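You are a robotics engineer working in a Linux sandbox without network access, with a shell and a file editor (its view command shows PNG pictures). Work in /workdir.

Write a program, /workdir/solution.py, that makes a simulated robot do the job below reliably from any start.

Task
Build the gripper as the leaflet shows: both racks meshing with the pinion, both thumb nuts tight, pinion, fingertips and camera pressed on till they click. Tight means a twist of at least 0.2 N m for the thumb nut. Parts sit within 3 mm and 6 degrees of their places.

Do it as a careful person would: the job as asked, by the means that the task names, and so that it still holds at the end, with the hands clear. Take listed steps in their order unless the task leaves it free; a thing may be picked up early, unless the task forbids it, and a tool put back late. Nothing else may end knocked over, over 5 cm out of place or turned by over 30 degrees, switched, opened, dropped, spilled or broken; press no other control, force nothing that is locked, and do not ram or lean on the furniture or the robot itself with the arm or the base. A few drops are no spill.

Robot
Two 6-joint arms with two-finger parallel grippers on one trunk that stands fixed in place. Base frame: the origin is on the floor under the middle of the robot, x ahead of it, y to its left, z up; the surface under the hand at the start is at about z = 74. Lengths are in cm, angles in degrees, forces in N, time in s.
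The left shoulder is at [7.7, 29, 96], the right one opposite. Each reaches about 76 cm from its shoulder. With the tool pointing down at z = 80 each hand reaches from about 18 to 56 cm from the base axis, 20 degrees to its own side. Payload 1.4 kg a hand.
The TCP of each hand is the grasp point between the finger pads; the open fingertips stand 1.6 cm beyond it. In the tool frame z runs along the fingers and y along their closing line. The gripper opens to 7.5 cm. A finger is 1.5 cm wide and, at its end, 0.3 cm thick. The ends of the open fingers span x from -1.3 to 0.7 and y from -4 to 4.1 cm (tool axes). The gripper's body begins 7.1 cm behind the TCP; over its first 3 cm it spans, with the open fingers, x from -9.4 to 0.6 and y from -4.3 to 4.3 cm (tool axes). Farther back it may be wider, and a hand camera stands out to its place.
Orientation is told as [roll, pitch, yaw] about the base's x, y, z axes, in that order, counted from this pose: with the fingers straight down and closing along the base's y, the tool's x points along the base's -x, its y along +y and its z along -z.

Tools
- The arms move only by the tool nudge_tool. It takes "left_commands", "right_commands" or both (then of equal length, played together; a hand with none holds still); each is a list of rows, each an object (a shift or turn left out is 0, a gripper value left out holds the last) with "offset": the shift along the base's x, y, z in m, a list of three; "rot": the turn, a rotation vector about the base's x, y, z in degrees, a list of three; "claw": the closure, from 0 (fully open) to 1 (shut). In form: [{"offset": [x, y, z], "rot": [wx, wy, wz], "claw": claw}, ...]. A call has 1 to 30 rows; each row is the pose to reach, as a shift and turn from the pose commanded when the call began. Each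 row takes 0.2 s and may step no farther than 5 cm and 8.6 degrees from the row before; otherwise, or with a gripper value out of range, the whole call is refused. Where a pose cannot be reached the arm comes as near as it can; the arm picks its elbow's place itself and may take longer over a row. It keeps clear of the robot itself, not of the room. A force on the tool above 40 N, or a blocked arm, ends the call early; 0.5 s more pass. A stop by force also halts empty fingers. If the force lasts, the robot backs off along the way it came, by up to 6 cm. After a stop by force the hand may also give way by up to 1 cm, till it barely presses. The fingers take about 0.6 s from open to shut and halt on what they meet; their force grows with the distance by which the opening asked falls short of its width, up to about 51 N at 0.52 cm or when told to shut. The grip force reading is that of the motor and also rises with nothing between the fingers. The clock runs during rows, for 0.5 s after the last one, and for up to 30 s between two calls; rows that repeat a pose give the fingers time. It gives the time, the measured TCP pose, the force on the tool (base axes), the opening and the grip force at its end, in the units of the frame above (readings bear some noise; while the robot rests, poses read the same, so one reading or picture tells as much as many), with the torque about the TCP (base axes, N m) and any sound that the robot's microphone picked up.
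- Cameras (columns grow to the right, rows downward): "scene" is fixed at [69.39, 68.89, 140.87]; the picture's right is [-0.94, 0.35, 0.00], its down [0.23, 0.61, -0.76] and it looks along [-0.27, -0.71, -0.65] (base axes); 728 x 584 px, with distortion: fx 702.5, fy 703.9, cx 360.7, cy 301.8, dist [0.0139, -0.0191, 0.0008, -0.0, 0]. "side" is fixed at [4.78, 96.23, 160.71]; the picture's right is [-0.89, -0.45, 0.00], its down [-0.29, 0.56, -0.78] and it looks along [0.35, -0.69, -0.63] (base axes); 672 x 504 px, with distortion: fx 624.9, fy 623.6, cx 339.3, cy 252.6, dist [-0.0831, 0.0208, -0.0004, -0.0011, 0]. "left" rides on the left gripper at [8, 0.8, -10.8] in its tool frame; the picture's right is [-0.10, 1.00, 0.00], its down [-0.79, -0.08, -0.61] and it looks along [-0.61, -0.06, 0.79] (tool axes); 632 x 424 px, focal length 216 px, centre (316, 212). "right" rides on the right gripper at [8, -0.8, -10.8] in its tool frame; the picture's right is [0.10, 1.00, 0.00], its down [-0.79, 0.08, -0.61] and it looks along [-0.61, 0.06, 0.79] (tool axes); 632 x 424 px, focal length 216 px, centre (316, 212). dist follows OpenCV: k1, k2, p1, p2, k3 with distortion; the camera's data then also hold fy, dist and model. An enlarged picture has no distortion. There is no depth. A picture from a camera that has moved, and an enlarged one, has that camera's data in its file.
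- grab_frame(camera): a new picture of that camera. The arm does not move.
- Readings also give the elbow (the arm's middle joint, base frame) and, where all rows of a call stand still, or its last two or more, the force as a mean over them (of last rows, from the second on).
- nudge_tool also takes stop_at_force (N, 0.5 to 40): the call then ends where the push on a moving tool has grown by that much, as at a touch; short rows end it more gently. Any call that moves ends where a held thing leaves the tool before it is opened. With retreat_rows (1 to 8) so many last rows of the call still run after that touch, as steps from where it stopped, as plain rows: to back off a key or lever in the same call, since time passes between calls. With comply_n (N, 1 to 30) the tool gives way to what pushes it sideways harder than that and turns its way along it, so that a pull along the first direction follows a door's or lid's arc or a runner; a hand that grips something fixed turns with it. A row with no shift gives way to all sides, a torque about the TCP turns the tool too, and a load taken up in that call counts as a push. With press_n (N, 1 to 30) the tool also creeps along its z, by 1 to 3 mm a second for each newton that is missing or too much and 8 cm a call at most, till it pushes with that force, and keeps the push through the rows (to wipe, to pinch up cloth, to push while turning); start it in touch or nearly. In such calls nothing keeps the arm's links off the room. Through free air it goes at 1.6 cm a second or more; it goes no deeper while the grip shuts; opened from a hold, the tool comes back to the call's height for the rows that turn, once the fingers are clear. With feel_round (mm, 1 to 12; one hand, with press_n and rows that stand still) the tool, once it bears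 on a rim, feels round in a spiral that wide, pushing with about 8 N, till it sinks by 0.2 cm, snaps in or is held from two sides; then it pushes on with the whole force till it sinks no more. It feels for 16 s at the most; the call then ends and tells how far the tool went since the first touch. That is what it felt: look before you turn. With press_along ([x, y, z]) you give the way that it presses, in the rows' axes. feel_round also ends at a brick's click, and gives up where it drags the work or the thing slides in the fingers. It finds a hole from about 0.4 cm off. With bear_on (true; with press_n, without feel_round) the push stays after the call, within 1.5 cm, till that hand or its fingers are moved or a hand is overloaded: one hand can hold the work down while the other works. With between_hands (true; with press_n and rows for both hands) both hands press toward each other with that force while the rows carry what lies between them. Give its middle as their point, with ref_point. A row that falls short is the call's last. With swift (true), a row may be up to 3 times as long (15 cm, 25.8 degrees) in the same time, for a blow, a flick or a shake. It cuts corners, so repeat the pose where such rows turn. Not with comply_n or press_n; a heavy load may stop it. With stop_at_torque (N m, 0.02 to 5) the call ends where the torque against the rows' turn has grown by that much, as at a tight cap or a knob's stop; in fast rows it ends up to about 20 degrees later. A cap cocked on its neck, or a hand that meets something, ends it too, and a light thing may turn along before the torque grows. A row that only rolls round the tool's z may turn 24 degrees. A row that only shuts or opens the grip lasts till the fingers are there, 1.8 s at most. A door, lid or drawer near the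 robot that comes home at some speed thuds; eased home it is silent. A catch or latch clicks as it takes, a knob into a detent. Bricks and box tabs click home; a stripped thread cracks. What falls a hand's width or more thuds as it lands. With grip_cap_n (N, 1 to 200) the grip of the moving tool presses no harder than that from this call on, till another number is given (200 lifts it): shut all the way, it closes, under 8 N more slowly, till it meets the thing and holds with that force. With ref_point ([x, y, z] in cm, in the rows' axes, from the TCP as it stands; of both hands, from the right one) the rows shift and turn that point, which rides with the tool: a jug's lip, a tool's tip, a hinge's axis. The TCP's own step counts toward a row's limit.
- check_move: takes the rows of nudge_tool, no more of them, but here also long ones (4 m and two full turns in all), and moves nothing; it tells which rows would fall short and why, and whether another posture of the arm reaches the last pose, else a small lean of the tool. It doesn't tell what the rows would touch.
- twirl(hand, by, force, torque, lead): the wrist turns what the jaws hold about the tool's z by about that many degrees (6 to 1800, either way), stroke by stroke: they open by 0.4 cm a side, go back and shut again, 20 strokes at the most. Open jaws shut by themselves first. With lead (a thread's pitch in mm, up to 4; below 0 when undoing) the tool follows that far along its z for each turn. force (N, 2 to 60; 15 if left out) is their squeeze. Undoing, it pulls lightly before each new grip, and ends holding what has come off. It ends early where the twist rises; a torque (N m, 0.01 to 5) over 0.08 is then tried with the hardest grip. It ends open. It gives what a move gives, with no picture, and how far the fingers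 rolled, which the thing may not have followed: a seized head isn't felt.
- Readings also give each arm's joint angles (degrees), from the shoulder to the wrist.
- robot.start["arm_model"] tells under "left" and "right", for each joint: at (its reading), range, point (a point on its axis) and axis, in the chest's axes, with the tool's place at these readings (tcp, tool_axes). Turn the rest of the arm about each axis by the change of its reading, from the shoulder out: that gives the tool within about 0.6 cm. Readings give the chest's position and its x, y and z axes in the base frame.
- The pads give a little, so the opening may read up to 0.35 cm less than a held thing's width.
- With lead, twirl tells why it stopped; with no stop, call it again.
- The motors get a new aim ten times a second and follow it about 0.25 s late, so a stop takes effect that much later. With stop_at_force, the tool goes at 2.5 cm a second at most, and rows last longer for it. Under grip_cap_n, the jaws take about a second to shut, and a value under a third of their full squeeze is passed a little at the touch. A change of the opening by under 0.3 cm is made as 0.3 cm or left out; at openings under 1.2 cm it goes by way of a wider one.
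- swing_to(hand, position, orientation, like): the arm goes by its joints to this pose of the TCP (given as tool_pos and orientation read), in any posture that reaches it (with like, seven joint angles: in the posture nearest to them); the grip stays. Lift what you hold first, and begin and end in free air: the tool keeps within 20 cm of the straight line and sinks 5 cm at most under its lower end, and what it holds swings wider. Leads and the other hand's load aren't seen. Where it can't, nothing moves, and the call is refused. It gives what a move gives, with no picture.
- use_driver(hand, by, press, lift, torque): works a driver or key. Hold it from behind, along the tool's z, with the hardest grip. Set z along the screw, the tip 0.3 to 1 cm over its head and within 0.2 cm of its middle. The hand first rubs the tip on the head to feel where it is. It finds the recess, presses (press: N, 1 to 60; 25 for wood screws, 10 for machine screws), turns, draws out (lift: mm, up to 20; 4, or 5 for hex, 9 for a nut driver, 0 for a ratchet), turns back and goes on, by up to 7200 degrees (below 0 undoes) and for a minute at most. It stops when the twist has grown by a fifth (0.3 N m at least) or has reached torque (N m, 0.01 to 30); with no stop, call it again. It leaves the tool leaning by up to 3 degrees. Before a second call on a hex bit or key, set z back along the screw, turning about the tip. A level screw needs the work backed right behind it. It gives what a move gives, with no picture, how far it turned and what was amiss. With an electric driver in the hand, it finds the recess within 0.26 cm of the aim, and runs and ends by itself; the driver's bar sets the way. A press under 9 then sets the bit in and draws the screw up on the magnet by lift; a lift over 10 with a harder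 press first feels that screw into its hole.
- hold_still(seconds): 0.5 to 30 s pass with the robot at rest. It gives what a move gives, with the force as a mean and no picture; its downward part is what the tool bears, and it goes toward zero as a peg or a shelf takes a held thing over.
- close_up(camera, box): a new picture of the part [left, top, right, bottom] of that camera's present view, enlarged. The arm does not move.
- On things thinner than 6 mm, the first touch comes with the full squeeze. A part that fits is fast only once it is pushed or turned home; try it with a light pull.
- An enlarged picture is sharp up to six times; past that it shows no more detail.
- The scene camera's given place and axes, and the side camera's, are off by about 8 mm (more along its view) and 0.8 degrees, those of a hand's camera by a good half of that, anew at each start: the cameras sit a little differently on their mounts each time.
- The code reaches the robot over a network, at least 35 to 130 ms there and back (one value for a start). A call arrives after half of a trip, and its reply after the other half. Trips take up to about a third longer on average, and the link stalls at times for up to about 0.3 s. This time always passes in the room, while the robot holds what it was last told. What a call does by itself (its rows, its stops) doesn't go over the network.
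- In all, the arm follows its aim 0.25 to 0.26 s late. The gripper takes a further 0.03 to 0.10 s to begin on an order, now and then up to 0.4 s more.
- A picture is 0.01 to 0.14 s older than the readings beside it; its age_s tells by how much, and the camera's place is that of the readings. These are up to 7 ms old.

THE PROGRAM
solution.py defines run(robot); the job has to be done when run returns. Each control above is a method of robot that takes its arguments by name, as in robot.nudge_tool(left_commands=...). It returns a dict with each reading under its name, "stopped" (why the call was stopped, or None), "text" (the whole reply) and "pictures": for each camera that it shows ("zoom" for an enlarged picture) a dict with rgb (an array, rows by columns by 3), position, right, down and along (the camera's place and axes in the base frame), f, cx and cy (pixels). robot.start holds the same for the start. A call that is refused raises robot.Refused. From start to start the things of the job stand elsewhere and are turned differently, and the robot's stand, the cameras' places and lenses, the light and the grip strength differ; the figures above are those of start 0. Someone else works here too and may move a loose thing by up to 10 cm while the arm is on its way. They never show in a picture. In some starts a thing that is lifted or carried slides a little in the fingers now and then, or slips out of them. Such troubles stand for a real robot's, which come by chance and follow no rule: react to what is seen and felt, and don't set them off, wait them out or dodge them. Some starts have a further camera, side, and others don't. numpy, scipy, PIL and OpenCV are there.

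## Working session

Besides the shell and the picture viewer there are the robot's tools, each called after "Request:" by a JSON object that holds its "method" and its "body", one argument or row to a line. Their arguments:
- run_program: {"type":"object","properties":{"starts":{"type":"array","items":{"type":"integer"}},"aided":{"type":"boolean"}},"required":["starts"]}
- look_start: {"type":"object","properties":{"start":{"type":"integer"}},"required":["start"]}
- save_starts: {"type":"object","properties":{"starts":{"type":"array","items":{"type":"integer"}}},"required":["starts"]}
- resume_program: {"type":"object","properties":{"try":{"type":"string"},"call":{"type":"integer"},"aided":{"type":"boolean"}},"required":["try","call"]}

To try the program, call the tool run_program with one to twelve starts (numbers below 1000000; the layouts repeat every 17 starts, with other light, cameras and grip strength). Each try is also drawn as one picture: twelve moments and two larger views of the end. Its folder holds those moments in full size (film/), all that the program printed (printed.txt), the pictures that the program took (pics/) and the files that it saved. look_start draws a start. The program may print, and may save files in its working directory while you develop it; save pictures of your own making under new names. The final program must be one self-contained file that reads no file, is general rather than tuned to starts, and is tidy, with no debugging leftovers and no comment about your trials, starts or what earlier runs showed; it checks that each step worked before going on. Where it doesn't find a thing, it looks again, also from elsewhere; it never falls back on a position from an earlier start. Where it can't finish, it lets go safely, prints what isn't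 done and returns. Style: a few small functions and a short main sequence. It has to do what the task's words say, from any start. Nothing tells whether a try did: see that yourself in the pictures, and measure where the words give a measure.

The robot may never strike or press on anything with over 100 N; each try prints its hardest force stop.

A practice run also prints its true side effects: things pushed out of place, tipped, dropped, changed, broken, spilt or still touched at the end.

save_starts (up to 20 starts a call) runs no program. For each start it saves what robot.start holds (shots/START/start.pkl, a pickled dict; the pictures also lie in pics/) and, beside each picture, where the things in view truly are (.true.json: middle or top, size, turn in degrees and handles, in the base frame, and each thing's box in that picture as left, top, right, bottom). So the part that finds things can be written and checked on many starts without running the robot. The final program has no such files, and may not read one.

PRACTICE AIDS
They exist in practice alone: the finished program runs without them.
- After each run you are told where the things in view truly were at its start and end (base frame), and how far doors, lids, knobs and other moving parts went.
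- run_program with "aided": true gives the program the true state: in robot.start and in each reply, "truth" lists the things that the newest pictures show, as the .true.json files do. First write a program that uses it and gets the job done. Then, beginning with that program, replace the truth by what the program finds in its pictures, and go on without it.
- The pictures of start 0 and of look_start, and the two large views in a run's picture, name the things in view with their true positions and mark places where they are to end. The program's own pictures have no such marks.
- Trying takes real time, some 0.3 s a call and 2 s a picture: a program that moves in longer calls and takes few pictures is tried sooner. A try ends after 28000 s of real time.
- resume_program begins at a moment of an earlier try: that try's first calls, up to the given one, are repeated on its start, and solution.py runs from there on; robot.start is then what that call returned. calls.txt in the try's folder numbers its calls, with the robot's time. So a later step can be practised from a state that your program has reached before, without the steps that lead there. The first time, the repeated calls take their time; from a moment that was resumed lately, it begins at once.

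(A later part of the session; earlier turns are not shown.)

```bash
cd /workdir && sed -n 880,1270p solution.py
```

```text
    def mate(self):
        """Which of the built-in parts the next one has to suit."""
        name, parent, _ = STEPS[len(self.built) - 1]
        return 2 if name == "rack" else parent

    def cell(self, points):
        index = np.round((points[..., :2] - GRID[0, 0, :2]) / CELL).astype(int).clip(0, np.array(self.mat.shape) - 1)
        return index[..., 0], index[..., 1]

    def votes(self, pictures, things=()):
        """For each cell, the share of the pictures that show neither the mat there nor one of these things."""
        seen, taken = 0.05, 0.0
        for picture in pictures:
            known = picture.silhouette([*picture.blockers, *((thing.shape, thing.T) for thing in things)])
            clear = 1 - cv2.dilate(known, np.ones((9, 9)))
            weight = (np.linalg.norm(GRID - picture.camera[:3, 3], axis=-1) / 35).clip(1) ** -4
            seen += weight * picture.on_grid(clear, GRID + 0.8 * Z)
            taken += weight * picture.on_grid(clear & cv2.dilate(1 - picture.mat(), np.ones((3, 3))), GRID + 0.8 * Z)
        return taken / seen, seen > 0.1

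    def chart(self, pictures):
        """Maps the mat; what stands beyond it, like the leaflet, is taken to rise steeply from its edge."""
        share, seen = self.votes(pictures)
        near, sure = (cv2.morphologyEx(((share > least) | ~seen).astype(np.uint8), cv2.MORPH_OPEN, np.ones((21, 21)))
                      for least in (0.25, 0.5))
        self.mat = 1 - cv2.dilate(near, np.ones((5, 5)))
        self.heights = (2.5 * CELL * cv2.distanceTransform(sure, cv2.DIST_L2, 3)).clip(0, 25) * (GRID[..., 0] > 48)

    def clearance(self, points, room, things):
        """How much more than the room they need the points keep from the table and from these things."""
        least = (points[:, 2] - room - TABLE - self.heights[self.cell(points)]).min() + 0.1
        for thing in things:
            near = np.linalg.norm(points - thing.middle, axis=1) < thing.shape.radius + 3
            if near.any():
                least = min(least, (thing.shape.distance(apply(inv(thing.T), points[near])) - room[near]).min())
        return least

    def other(self, arm):
        return self.arms[arm is self.arms[0]]

    def route(self, arm, T):
        """The joints' path to pose T, in an arc just high enough to clear everything; and its room to spare."""
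        points, room = hand_points(max(arm.gap, arm.opening))
        if arm.held:
            load = apply(arm.held.T, arm.held.shape.cloud())
            points, room = np.vstack([points, load]), np.r_[room, np.zeros(len(load))]
        things, goal, other, ways = self.things(), arm.solve(T), bulk(self.other(arm), self.other(arm).q), []

        def spare(q):
            return np.array([self.clearance(apply(arm.tool(q), points), room, things) - 2.2,
                             leeway(arm, q, points) - 1.5, apart(bulk(arm, q), other) - 4.5])
        first, last = ((spare(q) - 0.3).clip(max=0) for q in (arm.q, goal))
        excused = first, np.minimum(first, last) * [0, 1, 1], last
        for height in min(arm.tool()[2, 3], T[2, 3]) + np.array([0, 2, 4, 7, 10, 14, 18, 22]):
            corners = [arm.q, arm.lifted(arm.q, height), arm.lifted(goal, height), goal]
            path = [(a + (b - a) * s, less) for a, b, less in zip(corners, corners[1:], excused) if np.any(a != b)
                    for s in np.linspace(0, 1, int((np.abs(b - a) * [1.5, 1.5, 1, 1, 1, 0.6]).max() / (4.5 * DEG)) + 2)[1:]]
            ways.append(([q for q, _ in path] or [goal], min(((spare(q) - less).min() for q, less in path), default=1)))
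            if ways[-1][1] > 0:
                break
        return max(ways, key=lambda way: way[1])

    def travel(self, arm, T):
        arm.follow(self.route(arm, T)[0])
        if arm.adrift:
            arm.anchor()

    def make_way(self, worker=None):
        """Sends every arm but the worker to its own side, clear of the work."""
        order, self.helper = sorted(self.arms, key=lambda arm: arm is not self.helper), None
        for arm in order:
            side = 1 if arm.side == "left" else -1
            away = tool_pose([20, side * 54, TABLE + 24], side * 60, 10)
            if arm is not worker and np.linalg.norm(arm.tool()[:3, 3] - away[:3, 3]) > 8:
                try:
                    self.travel(arm, away)
                except Trouble:
                    if arm.tool()[2, 3] < TABLE + 18 or arm.held:
                        raise
                    arm.swing(arm.chain(arm.solve(away))[0], arm.solve(away))


# ---------------------------------------------------------------- finding things

# How the parts lie that are not laid out upright, and those that are the same upside down.
LAID_OUT, TWO_SIDED = dict(tip=spin(90, Y), camera=spin(90, X)), ("spacer", "bearing")
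OVERVIEWS = dict(left=[(29, 22, -12), (44, 22, 12), (44, 46, 12), (29, 46, -12)],
                 right=[(29, -2, -12), (44, -2, 12), (44, -26, 12), (29, -26, -12)])


def locate(table, arm, thing, slide):
    """Measures where a loose part lies, within `slide` of where it is thought to be, along the table or across the view."""
    shapes, blockers = alone(thing.name), table.blockers(thing.middle)
    spread = [0.4, 0.4, 0.15, 0.006, 0.006, 1e-3 if TURNS.get(thing.name) == 24 and thing.T[2, 2] > 0.9 else 0.1]
    picture, found = arm.look(apply(thing.T, thing.shape.vertices), 0.5 + slide), []
    ray = unit(thing.middle - picture.camera[:3, 3])
    along = [thing.T, picture.cut_out([thing.shape], thing.T, picture.standing(blockers), slide)[0],
             picture.slide(shapes, thing.T, slide, blockers, level_=True)[0]]
    across = [picture.slide(shapes, pose(depth * ray) @ thing.T, slide, blockers)[0] for depth in (0, -0.7, 0.7)]
    for starts, weight in ((along, 1.15), (across, 1.0)):
        for start in starts:
            T, score = fit([picture], shapes, start, spread, 12, blockers, axes=np.eye(4))
            found.append((weight * picture.evidence(thing.shape, T, blockers), score, T))
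    evidence, score, T = max(found, key=lambda guess: guess[0])
    if score < (0.35 if evidence > 1.1 * thing.shape.radius else 0.45):
        raise Trouble(f"the {thing.name} is not where it was")
    thing.T = T
    if thing.name not in TURNS:
        other = fit([picture], shapes, half_turn(thing.name, T, Z), spread, 12, blockers, axes=np.eye(4))[0]
        if picture.evidence(thing.shape, other, blockers) > 0.3 + 1.07 * max(picture.evidence(thing.shape, T, blockers), 5):
            table.loose.append(Thing(thing.name, other))
            raise Trouble(f"the {thing.name} lies the other way round")


def calibration_views(table, arm, point, count):
    """Arm postures, as unlike each other as can be, from which the camera sees the point well."""
    random, found, (points, room) = np.random.default_rng(0), [], hand_points(OPEN)
    for _ in range(2500):
        at = [*point[:2], TABLE] + random.uniform([-22, -18, 14], [6, 18, 22])
        T = tool_pose(at, random.uniform(-130, 130), random.uniform(-25, 35))
        seen = apply(inv(T @ arm.mount), point)
        if abs(seen[0]) < 0.6 * seen[2] and -0.55 * seen[2] < seen[1] < -0.05 * seen[2] and np.linalg.norm(seen) < 38:
            q = arm.angles(T)
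            if arm.room(q) > 10 and 45 * DEG < q[2] < 130 * DEG and leeway(arm, q, points) > 3 and table.clearance(apply(T, points), room, []) > 7:
                found.append(q)
    chosen = sorted(found, key=lambda q: np.abs(q - arm.q).sum())[:1]
    while 0 < len(chosen) < count:
        chosen.append(max(found, key=lambda q: np.linalg.norm((chosen - q) * [2, 2, 2, 1.5, 1.5, 0.7], axis=1).min()))
    return chosen[:1] + sorted(chosen[1:], key=lambda q: q[5])


def adjust(arms, sightings, mark):
    """Fits the joints' offsets and the mark's place to sightings: (arm, angles, the mark's pose in the camera)."""
    def placed(x):
        return pose([*x[12:14], 0]) @ mark @ spin(x[14])

    def misfit(x):
        bias, place = dict(zip(arms, x[:12].reshape(2, 6))), placed(x)
        misses = [change(place, arm.chain(q + bias[arm])[0] @ arm.mount @ seen) / np.repeat([0.12, 0.3 * DEG], 3)
                  for arm, q, seen in sightings]
        return np.concatenate([*misses, x[:12] / (2 * DEG), x[12:] / 10])
    x = least_squares(misfit, np.r_[arms[0].bias, arms[1].bias, 0, 0, 0], loss="soft_l1", x_scale="jac").x
    arms[0].bias, arms[1].bias = x[:6], x[6:12]
    return placed(x)


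def calibrate(table, cover):
    """Finds each arm's joint offsets by looking at the cover plate from several postures."""
    sightings = []
    for arm in table.arms[::-1]:
        table.make_way(arm)
        seen = 0
        for q in calibration_views(table, arm, cover.middle, 8):
            table.travel(arm, arm.tool(q))
            slide = 4 if seen < 3 else 1.5
            picture = arm.look(apply(cover.T, cover.shape.vertices), 0.5 + slide)
            T = picture.slide(alone("cover"), cover.T, slide, level_=True)[0]
            T, score = fit([picture], alone("cover"), T, [2, 2, 2, 0.06, 0.06, 0.1], 24, axes=np.eye(4))
            if score > 0.5:
                seen += 1
                sightings.append((arm, arm.q, inv(arm.lens.camera) @ T))
                cover.T = adjust(table.arms, sightings, cover.T)
        if seen < 3:
            raise Trouble(f"the {arm.side} hand's camera does not make out the cover plate")


def spot_cover(pictures):
    """The cover plate, as the best match among the orange patches that have the mat round them."""
    found = []
    for picture in pictures:
        against_red, against_blue = picture.hues()
        orange = ((against_red < -0.35) & (against_blue > 0.1)).astype(np.uint8)
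        for outline in cv2.findContours(orange, cv2.RETR_EXTERNAL, cv2.CHAIN_APPROX_SIMPLE)[0]:
            flat = picture.on_plane(outline[:, 0], TABLE + 2)[:, :2].astype(np.float32)
            if 50 < cv2.contourArea(flat) < 130:
                found += recognise(picture, np.array([*cv2.minAreaRect(flat)[0], TABLE]), ["cover"], loose=1.5)[:1]
    if not found:
        raise Trouble("the cover plate is not to be seen")
    return max(found, key=lambda guess: guess[0])[1]


def same_way(name, A, B, within=0.2):
    """Whether a part looks about the same in these two orientations."""
    return np.abs(A[:3, :3] @ twins(name)[:, :3, :3] - B[:3, :3]).max((1, 2)).min() < within


@cache
def centroid(name):
    solids = SHAPES[name].solids
    return np.average([solid.mean(0) for solid in solids], 0, [ConvexHull(solid).volume for solid in solids])


def half_turn(name, T, axis):
    """The pose in which the part fills about the same room, turned end for end about one of its axes."""
    return T @ pose(centroid(name)) @ spin(180, axis) @ pose(-centroid(name))


@cache
def sides(name):
    """The orientations in which a part can rest on the table, the upright one first."""
    centre, planes, found = centroid(name), ConvexHull(SHAPES[name].vertices).equations, [np.eye(4)]
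    for down, offset in zip(planes[:, :3], planes[:, 3]):
        foot = centre - down * (centre @ down + offset)
        others = planes[np.abs(planes[:, :3] @ down) < 0.9999]
        stable = np.all(others[:, :3] @ foot + others[:, 3] < -0.04 * np.linalg.norm(np.cross(others[:, :3], down), axis=1))
        known = any((twins(name)[:, :3, :3] @ -side[2, :3] @ down).max() > 0.97 for side in found)
        if stable and not known and not (name in TWO_SIDED and down[2] > 0.9):
            found.append(pose(turn=Rotation.align_vectors([-Z], [down])[0].as_matrix()))
    return found


@cache
def orientations(name, fallen):
    found = []
    for side, yaw in product(sides(name) if fallen else [LAID_OUT.get(name, np.eye(4))], range(0, 360, 15)):
        if not any(same_way(name, spin(yaw) @ side, other, 0.1) for other in found):
            found.append(spin(yaw) @ side)
    return found


def recognise(picture, point, names, blockers=(), stands=(), fallen=False, loose=0.4):
    """Tries these parts on what stands out from the mat near the point; gives (evidence, thing), the best first."""
    bare, whole = picture.standing([*blockers, *((stand.shape, stand.T) for stand in stands)]), picture.standing(blockers)
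    rough, found, tilt = [], [], 0.1 if fallen else 0.05 * loose

    def refine(T, name, shapes):
        middle = apply(T, shapes[0].middle)
        starts = [pose(middle) @ spin(turn) @ pose(-middle) @ T for turn in ((-5, 0, 5) if shapes[0].radius > 3 else (0,))]
        T = max((picture.slide(alone(name), start, 1.2, blockers, True) for start in starts), key=lambda slid: slid[1])[0]
        T, score = fit([picture], alone(name), T, [0.5, 0.5, loose, tilt, tilt, 0.2], 12, blockers, axes=np.eye(4))
        if score > 0.3:
            match = max(picture.cut_out(shapes, T, standing, 0)[1] for standing in (bare, whole))
            found.append((picture.evidence(shapes[0], T, blockers) * max(match, 0), T, name, shapes))
            found.sort(key=lambda guess: -guess[0])
    for name in names:
        ways = [(R, *STANDS[name]) for R in orientations(name, False) if name in STANDS]
        ways += [(R, 0) for R in orientations(name, fallen) if fallen or not ways]
        for R, height, *stand in ways:
            shapes = [SHAPES[name], *stand]
            rough.append((*picture.cut_out(shapes, raised(laid(name, R, point[:2]), height), whole if stand else bare, 3), name, shapes))
    rough.sort(key=lambda guess: -guess[1])
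    for k, (T, match, name, shapes) in enumerate(rough):
        if match > 0.5 * rough[0][1] and sum(guess[2] == name for guess in rough[:k]) < (14 if name == "tip" else 6) * (1 + 2 * fallen):
            refine(T, name, shapes)
    for _ in range(3 * bool(found)):
        best, T, name, shapes = found[0]
        for axis in (X, Y, Z):
            if name not in TWO_SIDED and (fallen or abs(T[2, :3] @ axis) > 0.9):
                refine(half_turn(name, T, axis), name, shapes)
        if found[0][0] == best:
            break
    return [(evidence, Thing(name, T)) for evidence, T, name, _ in found]


def viewpoint(table, point, used):
    """An arm and a pose for a close look at the point, from another side than along the used rays."""
    options, (points, room) = [], hand_points(OPEN)
    views = list(product(range(-150, 151, 25), (28, 40, 52), (12, 25), (28, 35, 44)))
    rays = np.array([apply(spin(yaw) @ spin(-tilt, Y), -Z) for yaw, tilt, _, _ in views])
    tools = np.array([tool_pose(point - ray * distance, yaw, tilt - off) @ pose([-8, 0, 10.8])
                      for ray, (yaw, tilt, off, distance) in zip(rays, views)])
    for arm in table.arms:
        q = arm.angles(tools)
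        cost = [distance / 12 + abs(tilt - 40) / 30 for _, tilt, _, distance in views] + 0.3 * np.abs(q - arm.q).sum(1)
        cost += sum(6 * (rays @ ray - 0.4).clip(0) for ray in used)
        usable = (arm.room(q) > 6) & (q[:, 2] < 135 * DEG) & (tools[:, 2, 3] > TABLE + 12)
        options += [(cost[k], arm, tools[k], rays[k]) for k in np.flatnonzero(usable)]
    for _, arm, T, ray in sorted(options, key=lambda option: option[0]):
        sight = point - ray * np.arange(3, 20.0)[:, None]
        if (leeway(arm, arm.angles(T), points) > 2 and table.clearance(apply(T, points), room, table.things()) > 3
                and table.clearance(sight, np.zeros(len(sight)), table.things()) > 0.7 and off_board(sight).min() > 2.8):
            return arm, T, ray
    return None, None, None


def identify(table, point, size, names, fallen=False):
    """Looks at what stands near the point, from further sides while in doubt; gives the part or None."""
    rays, tally = [], []
    for look in range(3):
        arm, T, ray = viewpoint(table, point, rays)
        if arm is None:
            break
        rays.append(ray)
        table.make_way(arm)
        table.travel(arm, T)
        picture = arm.look(point + size * np.array([X, -X, Y, -Y, 0.8 * Z]), 1.5)
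        found = recognise(picture, point, names, table.blockers(point), table.stands, fallen)
        found = [(evidence, thing) for evidence, thing in found if evidence > 1.15 * thing.shape.radius
                 and all(other.shape.distance(apply(inv(other.T), thing.middle)) > 0.3 for other in table.loose)]
        if not found:
            if look:
                break
            continue
        point, counted = found[0][1].middle, []
        for evidence, thing in found:
            if np.linalg.norm(thing.middle - point) < 1.5:
                entry = next((e for e in tally if e[1].name == thing.name and same_way(thing.name, e[1].T, thing.T)), None)
                if entry is None:
                    tally.append(entry := [0, thing])
                if not any(entry is other for other in counted):
                    entry[:] = entry[0] + evidence, thing
                    counted.append(entry)
        tally.sort(key=lambda entry: -entry[0])
        if tally[0][0] > 1.5 + max([tally[0][1].shape.radius, *(evidence for evidence, _ in tally[1:])]):
            break
    return tally[0][1] if tally else None


def unknown_spots(table, pictures, least):
    """Where on the mat at least this share of the pictures shows something unknown: the middles and sizes."""
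    share = table.votes(pictures, table.things())[0] * table.mat * (GRID[..., 0] < 73) * (np.abs(GRID[..., 1]) < 68)
    count, labels = cv2.connectedComponents((share > least).astype(np.uint8))
    spots = []
    for patch in (GRID[labels == k] + 0.8 * Z for k in range(1, count)):
        patch = patch[np.linalg.norm(patch - patch[(cdist(patch, patch) < 4).sum(1).argmax()], axis=1) < 8.5]
        if len(patch) > 2:
            spots.append((patch.mean(0), np.linalg.norm(patch - patch.mean(0), axis=1).max() + 1.5))
    return spots


def missing(table):
    wanted = Counter(["body"] * (table.body is None) + [step[0] for step in STEPS[len(table.built) - 1:]])
    return list(wanted - Counter(thing.name for thing in table.loose))


def explore(table, pictures, near=None):
    """Identifies the unknown spots of these pictures, until no part is missing or no spot is left.

    With `near`, the spots closest to that point come first, and a part may lie on any side.
    """
    tried, here, shares, fallen = [], pictures[-1].camera[:3, 3], [0.68, 0.45, 0.28], near is not None

    def turn(spot):
        return np.linalg.norm(spot[0] - near) if fallen else np.linalg.norm((spot[0] - here) * [0.5, 1, 0]) + 2 * spot[0][1]
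    while missing(table) and shares and len(tried) < (8 if fallen else 40):
        spots = [(point, size) for point, size in unknown_spots(table, pictures, shares[0])
                 if all(np.linalg.norm(point - other) > 1.5 for other in tried)]
        if not spots:
            shares.pop(0)
            continue
        here, size = min(spots, key=turn)
        thing = identify(table, here, min(size, 9), missing(table) if fallen else list(SHAPES), fallen)
        if thing is None or np.linalg.norm(thing.middle - here) < 1.5 + thing.shape.radius / 2:
            tried.append(here)
        if thing:
            table.add(thing)


def overview(table):
    """Whole pictures of the table from above, each with the arm and its joint angles; each tour looks from elsewhere."""
    views, yaw = [], (0, 15, -15)[table.tours % 3]
    table.tours += 1
    for arm in table.arms:
        table.make_way(arm)
        for x, y, lean in OVERVIEWS[arm.side]:
            table.travel(arm, tool_pose([x, y, TABLE + 20], yaw, lean))
            views.append((arm, arm.q, arm.look()))
    return views


def survey(table):
    """Calibrates the arms and finds all parts."""
    table.loose, table.stands = [], []
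    for arm in table.arms:
        arm.find_mount()
    views = overview(table)
    pictures = [picture for _, _, picture in views]
    table.chart(pictures)
    cover = spot_cover(pictures)
    cover.T = raised(level(cover.T), TABLE + STANDS["cover"][0] - cover.T[2, 3])
    calibrate(table, cover)
    table.add(cover)
    for arm, q, picture in views:
        picture.camera, picture.blockers = arm.tool(q) @ arm.mount, [(jaws_shape(OPEN), arm.tool(q), 0.04)]
    table.chart(pictures)
    explore(table, pictures)


def search(table, afresh):
    """Looks for the missing parts: from two sides round where one got lost, all over the table, and on their stands."""
    near, pictures, rays = np.array([38, 0, TABLE]) if table.lost is None else np.r_[table.lost[:2], TABLE + 1], [], []
    for _ in range(2 if missing(table) and not afresh else 0):
        arm, T, ray = viewpoint(table, near, rays)
        if arm:
            table.make_way(arm)
            table.travel(arm, T)
            pictures.append(arm.look())
            rays.append(ray)
    if pictures:
        explore(table, pictures, near)
    if missing(table):
```

```bash
cd /workdir && sed -n 1270,1640p solution.py
```

```text
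    if missing(table):
        explore(table, [picture for _, _, picture in overview(table)], near)
    for stand in [stand for stand in table.stands if stand.name in missing(table)]:
        if thing := identify(table, stand.T[:3, 3], stand.shape.radius + 1, [stand.name], True):
            table.add(thing)


# ---------------------------------------------------------------- watching the work

# How far a built-in part may shift and turn in its seat.
PLAY = dict(servo=[0.04, 0.04, 0.01, 0.003, 0.003, 0.01], pinion=[0.04, 0.04, 0.01, 0.003, 0.003, 0.06],
            rack=[0.15, 0.03, 0.01, 0.005, 0.002, 0.005], finger=[0.1, 0.05, 0.01, 0.006, 0.006, 0.03])


def holding(arm):
    return arm.held is not None and -0.5 < arm.gap - arm.held.width < 0.3


def carried(arm):
    return [(arm.held.shape, arm.tool() @ arm.held.T, 0.08)] if arm.held else []


def check_hold(arm, others=(), blockers=()):
    """Measures how the held part sits in the fingers, where it may have slid; other pictures tell its depth."""
    held, shapes, tool = arm.held, alone(arm.held.name), arm.tool()
    if not holding(arm):
        raise Trouble(f"the {held.name} is not in the hand")
    pictures = [arm.look(apply(tool @ held.T, held.shape.vertices), 0.8), *others]
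    ray = unit((tool @ held.T - pictures[0].camera)[:3, 3])

    def best(starts, spread):
        found = [fit(pictures, shapes, start, spread, 12, blockers, axes=tool) for start in starts]
        return max(((sum(picture.evidence(held.shape, T, blockers) for picture in pictures), score, T) for T, score in found),
                   key=lambda guess: guess[0])
    depths = (0, -0.22, 0.22) if others else (0,)
    evidence, score, T = best([pose(ray * depth) @ tool @ held.T for depth in depths], [0.15] * 3 + [0.03] * 3)
    if score < 0.5:
        slid = best([pictures[0].slide(shapes, tool @ pose(Z) @ spin(turn, Y) @ pose(-Z) @ held.T, 1.3, blockers)[0]
                     for turn in (0, -8, 8, -16, 16, -28, 28)], [0.3, 0.15, 0.3, 0.03, 0.1, 0.03])
        score, T = slid[1:] if slid[0] > 1.15 * max(evidence, 0) else (score, T)
    if score < 0.3:
        raise Trouble(f"the {held.name} sits askew in the hand")
    held.T = inv(tool) @ T


def refit(table, pictures, k, spread=None, blockers=()):
    """Fits the k-th built-in part alone; gives its pose on the body, and a score."""
    name, at = table.built[k]
    others = [(shape, table.body @ T, 0.0) for i, (shape, T) in enumerate(table.assembly()) if i != k]
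    T, score = fit(pictures, alone(name), table.body @ at, spread or PLAY[name], 12 if spread else 8, [*others, *blockers])
    return (inv(table.body) @ T if score > 0.35 else at), score


def find_body(table, arm, slide=0.0, guesses=()):
    """Measures where the assembly stands, near its last pose or one of the guesses; gives the picture."""
    shapes, starts, blockers = table.assembly(), [table.body, *guesses], carried(arm)
    corners = np.vstack([apply(at, shape.vertices) for shape, at in shapes])
    close = arm.look(np.vstack([apply(T, corners) for T in starts]), 0.5 + slide)

    def best(picture, starts):
        return max((fit([picture], shapes, T, [0.5, 0.5, 0.25, 0.009, 0.009, 0.06], 16, blockers, raised(level(T), TABLE - T[2, 3]))
                    for T in starts), key=lambda found: found[1])
    T, score = best(close, [close.slide(shapes, T, slide, blockers, level_=True)[0] if slide else T for T in starts])
    if score < 0.45:
        starts = [table.body @ spin(yaw) for yaw in (-5, 0, 5)]
        starts += [close.slide(shapes, T, 1.5, blockers, level_=True)[0] for T in starts]
        T, score = max((T, score), best(close, starts), key=lambda found: found[1])
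    if score < 0.4:
        whole = arm.look()
        slid = [whole.slide(shapes, table.body @ spin(yaw), 12, blockers, level_=True) for yaw in range(-84, 85, 6)]
        elsewhere, better = best(whole, [T for T, _ in sorted(slid, key=lambda guess: -guess[1])[:6]])
        moved = better > max(score + 0.1, 0.4) and np.abs(apply(elsewhere, corners) - apply(T, corners)).max() > 0.7
        table.body = elsewhere if moved else table.body
        if moved or score < 0.27:
            raise Trouble("the body is not where it was")
    table.body = T
    return close


@cache
def side_views():
    """Tool poses that look at the origin from low down, in rows of the same direction, and their distances."""
    ways = list(product((0, -30, 30), (8, 24), (26, 33, 41)))
    tools = [[tool_pose(apply(spin(yaw) @ spin(-tilt, Y), distance * Z), yaw + pan, tilt - off) @ pose([-8, 0, 10.8])
              for pan, off, distance in ways] for yaw, tilt in product(range(0, 360, 15), (50, 60, 70))]
    return np.array(tools), np.array(ways)[:, 2]


def post_helper(table, arm, height):
    """Brings the other hand to where it best sees the depth of the held part, this high over its seat."""
    helper, held, T = table.other(arm), arm.held, raised(table.seat(), height)
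    tool, middle, (points, room) = T @ inv(held.T), apply(T, held.shape.middle), hand_points(OPEN)
    ray, lens, mate = unit(middle - (tool @ arm.mount)[:3, 3]), helper.lens, table.mate()
    blockers = [(jaws_shape(held.width), tool, 0.05), (held.shape, T, -0.03)] + [b[:2] + (-0.03,) for b in table.blockers(middle)]
    tools = pose(middle) @ side_views()[0]
    q = helper.angles(tools)
    cost = np.where((helper.room(q) > 5) & (q[..., 2] < 140 * DEG), 2 * np.log(side_views()[1]) + 0.1 * np.abs(q - helper.q).sum(-1), np.inf)
    for k in np.flatnonzero(np.isfinite(cost).any(1)):
        lens.camera = tools[k, 0] @ helper.mount
        seen, uv, normals = lens.edges(held.shape, T, blockers, 2)
        cost[k] -= np.log(1 + (((lens.pixels(seen + ray) - uv) * normals).sum(1) ** 2).sum())
        cost[k] -= 0.5 * np.log(5 + len(lens.edges(SHAPES[table.built[mate][0]], table.body @ table.built[mate][1], blockers, 2)[0]))
    worker = [bulk(arm, arm.q), bulk(arm, arm.solve(raised(tool, -height)))]
    for index in zip(*np.unravel_index(np.argsort(cost, None)[:np.isfinite(cost).sum()], cost.shape)):
        if (leeway(helper, q[index], points) > 2 and min(apart(bulk(helper, q[index]), other) for other in worker) > 8.5
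                and table.clearance(apply(tools[index], points), room, table.things()) > 2.5 and table.route(helper, tools[index])[1] > 0):
            table.helper = helper
            return table.travel(helper, tools[index])


def side_picture(table, arm):
    """The helper's picture of the work as a list, with its camera placed by the assembly; empty if that fails."""
    if table.helper is None:
        return []
    shapes, blockers = table.assembly(), carried(arm)
    placed = [(shape, table.body @ at, 0) for shape, at in shapes] + blockers
    picture = table.helper.look(np.vstack([apply(T, shape.vertices) for shape, T, _ in placed]), 0.8)
    picture.blockers += [(jaws_shape(arm.gap), arm.tool(), 0.1)] + [(thing.shape, thing.T, 0.2) for thing in table.loose
                                                                    if np.linalg.norm(thing.middle - table.body[:3, 3]) < 20]
    T, score = fit([picture], shapes, picture.slide(shapes, table.body, 1.0, blockers)[0], [0.3] * 3 + [0.01] * 3, 12, blockers)
    picture.camera = table.body @ inv(T) @ picture.camera
    return [picture] if score > 0.4 else []


def sight(table, arm, slide=0.0):
    """Measures the assembly, the held part and the part that it has to suit; gives how far it is off its seat."""
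    pictures = [find_body(table, arm, slide), *side_picture(table, arm)]
    check_hold(arm, pictures[1:], [(shape, table.body @ at, 0.0) for shape, at in table.assembly()])
    k = table.mate()
    if table.built[k][0] in PLAY:
        table.built[k] = table.built[k][0], refit(table, pictures, k, None, carried(arm))[0]
    return error(table.seat(), arm.tool() @ arm.held.T)


# ---------------------------------------------------------------- choosing hands and grasps

# Where a part can be pinched: the closing axis, the width, the point, and the cost of choosing that grip.
GRIPS = dict(body=[(Y, 5.8, (2, 0, 2.6), 0), (Y, 5.8, (-2, 0, 2.6), 0)],
             servo=[(Y, 2.0, (1, 0, 3.45), 0), (X, 5.4, (1, 0, 2.9), 1.5), (Z, 3.75, (1.8, 0, 1.87), 4)],
             pinion=[(Y, 2.7, (0, 0, 0.72), 0), (spin(11.25)[:3, 1], 2.67, (0, 0, 0.5), 4)],
             bearing=[(Y, 2.2, (0, 0, 0.62), 0), (Z, 0.68, (0, 0, 0.34), 4)],
             rack=[(Y, 0.81, (1.79, 0, 3.7), 0), (X, 1.14, (1.79, 0, 3.7), 0.2), (X, 6.4, (0, 0.16, 2.0), 6),
                   (Z, 2.69, (-0.3, 0.1, 1.35), 6)],
             spacer=[(Y, 1.4, (0, 0, 1.5), 0), (Z, 2.3, (0, 0, 1.15), 4)],
             cover=[(Y, 5.8, (0, 0, 0.3), 0)],
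             nut=[(Y, 2.5, (0, 0, 0.85), 0), (Z, 1.3, (0, 0, 0.65), 4)],
             finger=[(X, 1.29, (0, 1.87, 2.8), 0), (Y, 1.77, (0, 1.87, 2.8), 0.2)],
             tip=[(Y, 2.28, (0, 0, 1.4), 0), (X, 1.49, (0, 0, 1.4), 1.5), (Z, 2.5, (0, 0, 1.25), 1.5)],
             camera=[(X, 2.2, (0, 0, 1.7), 0), (Y, 1.6, (0, 0, 1.7), 1.5), (Z, 3.2, (0, 0, 1.6), 1.5)])
# In how many turns about its upright axis a part looks the same.
TURNS = dict(pinion=16, bearing=24, spacer=24, nut=24, cover=2, tip=2, camera=2)
# A thumb nut's strokes: their angle and the hand's possible headings in degrees, and the hand's height over the nut.
STROKE, HEADINGS, NUT_GRIP = 180, range(0, 360, 15), 2.2


@cache
def twins(name):
    count = TURNS.get(name, 1)
    return np.array([spin(360 * k / count) for k in range(count)])


@cache
def grasps(name, off_middle):
    """The tool's poses in the part's frame, all round each closing axis; the width held at each, and its cost."""
    poses, widths, costs = [], [], []
    shifts = [(0, 0), *ring(0.5, 4)] if off_middle else [(0, 0)]
    for (axis, width, point, cost), flip, angle, (dx, dz) in product(GRIPS[name], (1, -1), range(0, 360, 10), shifts):
        along = spin(angle, axis)[:3, :3] @ (X if axis[2] else -Z)
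        slant = abs((angle + 45) % 90 - 45) * DEG
        beyond = (0.5 - 0.6 * np.sin(slant)) / np.cos(slant)
        T = pose(point, np.c_[np.cross(flip * axis, along), flip * axis, along]) @ pose([dx, 0, dz + beyond - 1.55])
        if SHAPES[name].distance(apply(T, np.array([[-0.2, 0, 1.1]]))) < 0.1 or dx == dz == 0:
            poses.append(T)
            widths.append(width)
            costs.append(cost + 4 * np.hypot(dx, dz))
    return np.array(poses), np.array(widths), np.array(costs)


def laid(name, R, xy):
    """The part resting on the table with this orientation and with its middle over xy."""
    T, shape = pose(turn=R[:3, :3]), SHAPES[name]
    return pose([*(xy - apply(T, shape.middle)[:2]), TABLE - apply(T, shape.vertices)[:, 2].min()]) @ T


def free_spots(table, thing, count=11):
    """Places in easy reach, spread over the table, with as much room round them as can be had."""
    grid = np.array(list(product(np.arange(26, 52, 1.5), np.arange(-42, 46, 1.5), [TABLE + 0.3])))
    gaps = CELL * cv2.distanceTransform(table.mat, cv2.DIST_L2, 3)[table.cell(grid)]
    for other in table.things(thing):
        gaps = np.minimum(gaps, other.shape.distance(apply(inv(other.T), grid)))
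    spots = []
    for near in [(34, 0), (34, 28), (34, -28), (44, 14), (44, -14), (32, 14), (32, -14), (45, 30), (45, -30), (44, 0), (34, 42)][:count]:
        merit = gaps.clip(max=10) - 0.4 * np.linalg.norm(grid[:, :2] - near, axis=1)
        if gaps.max() > min(thing.shape.radius + 1.5, 6):
            spots.append(grid[np.where(gaps > min(thing.shape.radius + 1.5, 6), merit, -99).argmax(), :2])
            gaps[np.linalg.norm(grid[:, :2] - spots[-1], axis=1) < 5] = 0
    return spots


def free_places(table, thing, spots, postures):
    """The part laid on the spots in these orientations, where it then keeps clear of other things."""
    places = [laid(thing.name, R, xy) for xy in spots for R in postures]
    return [T for T in places if thing.shape.radius < 4.5 or stands_free(table, thing, T, 1.5)]


def strain(arm, tools, lift, slant=0.15, margin=0):
    """How awkward these tool poses are for the arm, if it also has to rise from them; inf if out of reach."""
    cost = np.full(tools.shape[:-2], np.inf)
    lean = np.arccos(-tools[..., 2, 2].clip(-1, 1)) / DEG
    lens = tools @ arm.mount[:, 3]
    usable = (np.abs(tools[..., 2, 1]) < slant) & (lean < 62) & ((lens[..., 0] > 21) | (lens[..., 2] > 84))
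    low, high = arm.angles(tools[usable]), arm.angles(raised(tools[usable], lift))
    room = np.minimum(arm.room(low), arm.room(high))
    stretch = np.nan_to_num(50 - np.minimum(low[:, 2], high[:, 2]) / DEG).clip(0)
    fold = np.nan_to_num(-20 - low[:, 3] / DEG).clip(0)
    near = (room > 3) & (tools[usable][:, 0, 3] < 38)
    points = hand_points(4)[0][::4] @ tools[usable][near][:, :3, :3].swapaxes(1, 2) + tools[usable][near][:, None, :3, 3]
    room[near] = np.minimum(room[near], 3 * (off_board(points).min(1) - margin) - 1)
    cost[usable] = np.where(room > 3, np.square([lean[usable] / 30, (16 - room).clip(0) / 10, stretch / 10, fold / 8]).sum(0), np.inf)
    return cost


def stroke_strain(arms, nuts, margin=0):
    """How awkward a stroke on a nut at these poses is, for each arm and each heading that it may start at."""
    tools = np.array([nuts @ tool_pose(NUT_GRIP * Z, yaw) for yaw in HEADINGS])
    cost = np.array([strain(arm, tools, 4, margin=margin) for arm in arms])
    return np.max([np.roll(cost, k, 1) for k in range(STROKE // HEADINGS.step + 1)], 0)


def fits(table, arm, thing, T, grasp, width, spare):
    """Whether the hand, opened wider than the part by `spare`, can come down round the part at pose T."""
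    points, room = hand_points(min(width + spare, OPEN))
    if thing.shape.distance(apply(grasp, np.vstack([points, hand_points(width + 0.2)[0]]))).min() < 0:
        return False
    return all(table.clearance(apply(raised(T @ grasp, up), points), room, table.things(thing)) > 0
               and leeway(arm, arm.angles(raised(T @ grasp, 1.6 * up)), points) > -0.6 * up for up in (0, 1.5, 3))


def stands_free(table, thing, T, margin):
    """Whether the part keeps this far from all other things at pose T."""
    points = apply(T, thing.shape.cloud())
    return all(other.shape.distance(apply(inv(other.T), points)).min() > margin for other in table.things(thing))


def hindrance(table, arm, thing, T, grasp, width, seated):
    """The extra cost of this grasp at pose T: inf where the hand has no room, some where its camera sees badly."""
    if not fits(table, arm, thing, T, grasp, width, 0.7 if seated else 1.6):
        return np.inf
    if not seated or thing.name == "body":
        return arm.lookout(T @ grasp, apply(T, thing.shape.middle))
    mouth = raised(T, ENTRY[thing.name])
    arm.lens.camera = mouth @ grasp @ arm.mount
    in_sight = next(arm.lens.group_edges(table.assembly(), table.body, [(thing.shape, mouth, 0.08)], 2))
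    ray = np.linspace(apply(mouth, thing.shape.middle), arm.lens.camera[:3, 3], 30)[3:]
    hidden = thing.name == "camera" and table.clearance(ray, np.zeros(len(ray)), table.things(thing)) < 0.7
    return 16 * hidden + 8 * (len(in_sight) < 130)


def grasp_costs(table, poses, holds):
    """How awkward each hold is on a part at each of these poses, for one arm and then the other."""
    tools, points = poses[:, None] @ holds, hand_points(3)[0]
    clear = (tools[..., 2, :3] @ points[ConvexHull(points).vertices].T).min(-1) + tools[..., 2, 3] > TABLE + 0.05
    costs = {arm: np.where(clear, strain(arm, tools, 5), np.inf) for arm in table.arms}
    for arm, T in table.shunned:
        costs[arm] += 6 * np.exp(-(((tools - T) ** 2).sum(-2) @ [3, 3, 3, 0.1]))
    return np.hstack(list(costs.values()))


def plan(table, thing, seat, freely=False):
    """The first move on the part's best way to its seat, which may lead by places on the table.

    Gives the arm, the part's pose (of those that look alike), the grasp, its width, where the part
    goes, and whether that is the seat. `freely` also allows grasps off the middle and rests on any side.
    """
    name, (holds, widths, extra), arms = thing.name, grasps(thing.name, freely), table.arms
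    between = [side for side in sides(name)[1:] if (freely or thing.T[2, 2] - 0.1 < side[2, 2]) and side[2, 2] < 0.45]
    postures = [spin(yaw) for yaw in range(0, 360 // TURNS.get(name, 1), 30)]
    postures += [spin(yaw) @ side for side in between for yaw in range(0, 360, 30)]
    spots = free_spots(table, thing, 5 if freely or len(between) > 2 else 11)
    places = [thing.T, *free_places(table, thing, spots, postures), seat]
    poses = np.array(places)[:, None] @ twins(name)
    cost = np.array([grasp_costs(table, alike, holds) for alike in poses]) + np.tile(extra, 2)
    cost[-1] *= 5
    checked = set()
    while True:
        best, rest = cost.min(1), np.r_[np.full(len(places) - 1, np.inf), 0]
        for _ in range(4):
            onward = (best + rest[:, None])[1:]
            total = best + onward.min(0) + 4
            rest[:-1] = total.min(1)[:-1]
        if rest[0] == np.inf and not freely:
            return plan(table, thing, seat, True)
        if rest[0] == np.inf:
            raise Trouble(f"there is no way to bring the {name} to its seat")
        stops, here = [], 0
        while here != len(places) - 1:
            g = total[here].argmin()
            there = onward[:, g].argmin() + 1
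            stops += [(k, cost[k, :, g].argmin(), g) for k in (here, there)]
            here = there
        if checked.issuperset(stops):
            (_, twin, g), (there, last_twin, _) = stops[:2]
            return (arms[g // len(holds)], poses[0, twin], holds[g % len(holds)], widths[g % len(holds)],
                    poses[there, last_twin], len(stops) == 2)
        for k, twin, g in set(stops) - checked:
            a, h = divmod(g, len(holds))
            cost[k, twin, g] += hindrance(table, arms[a], thing, poses[k, twin], holds[h], widths[h], k == len(places) - 1)
        checked.update(stops)


def any_grasp(table, thing):
    """An arm, a grasp and a width that will do to lift the part, whichever of its sides or corners the fingers meet."""
    middle, ways = apply(thing.T, centroid(thing.name)), product(range(0, 360, 10), range(-55, 61, 5))
    tools = np.array([tool_pose([*middle[:2], max(middle[2], TABLE + 0.8)], yaw, lean) @ pose(-1.3 * Z) for yaw, lean in ways])
    holds = inv(thing.T) @ tools
    widths = 2 * np.abs(((thing.shape.vertices - holds[:, None, :3, 3]) * holds[:, None, :3, 1]).sum(-1)).max(1)
    cost = grasp_costs(table, thing.T[None], holds)[0] + np.tile(np.where(widths < 6.3, 2 * widths, np.inf), 2)
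    for spare, g in product((1.6, 0.7), np.argsort(cost)[:np.isfinite(cost).sum()]):
        a, h = divmod(g, len(holds))
        if fits(table, table.arms[a], thing, thing.T, holds[h], widths[h], spare):
            return table.arms[a], holds[h], widths[h]
    raise Trouble(f"no hand can get at the {thing.name}")


def spare_place(table, arm):
    """The easiest free place for the held part, on the side that is about lowest now."""
    held, T = arm.held, arm.tool() @ arm.held.T
    side = max((side @ twin for side in sides(held.name) for twin in twins(held.name)), key=lambda side: side[2, :3] @ T[2, :3])
    places = np.array(free_places(table, held, free_spots(table, held), [spin(yaw) @ side for yaw in range(0, 360, 20)]))
    cost = strain(arm, places @ inv(held.T), 5, 1.0) + np.linalg.norm(places[:, :3, 3] - T[:3, 3], axis=1) / 20
    order = np.argsort(cost)
    return next((T for T in places[order[:40]] if fits(table, arm, held, T, inv(held.T), held.width, 1.6)), places[order[0]])


def awkwardness(arms, bodies):
    """How hard the work on a body at each of these poses would be, with the fingers straight down."""
    def each(tools):
        return np.array([strain(arm, bodies @ np.array(tools)[:, None], 5) for arm in arms])
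    cost = each([tool_pose((0, -3.94, 4.3), -90, -35), tool_pose((0, -3.94, 4.3), 90, 40)]).min((0, 1))
    for stud in (STUD, BACK @ STUD):
        cost += stroke_strain(arms, bodies @ raised(stud, 3), 2).min((0, 1))
    for z in (5, 13):
        cost += 2 * each([tool_pose((0, 0, z), yaw) for yaw in (0, 180)]).min((0, 1))
    return cost


def can_take(table, thing):
    holds, widths, _ = grasps(thing.name, True)
    poses = thing.T @ twins(thing.name)[:12]
    cost = np.array([strain(arm, poses[:, None] @ holds, 5) for arm in table.arms])
    return any(fits(table, table.arms[a], thing, poses[twin], holds[g], widths[g], 1.9)
               for a, twin, g in np.argwhere(cost < np.inf)[np.argsort(cost[cost < np.inf])[:120]])


def leaves_room(table, T):
    """Whether each part can still be taken when the gripper grows at pose T, or has crept toward that part."""
    trial = Table(table.arms)
    for name, _, _ in STEPS:
        for thing in table.loose:
            way = (thing.middle - T[:3, 3]) * [1, 1, 0]
            trial.body = pose(2 * unit(way)) @ T
            if thing.name == name and np.linalg.norm(way) < 28 and not can_take(trial, thing) and can_take(Table(table.arms), thing):
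                return False
        trial.body = T
        trial.built.append((name, inv(T) @ trial.seat()))
    return True


def work_places(table, body):
    """Poses for the body that make the work easy, the best first; its present one counts as somewhat better."""
    poses = np.array([body.T] + [pose([x, y, TABLE]) @ spin(yaw)
```

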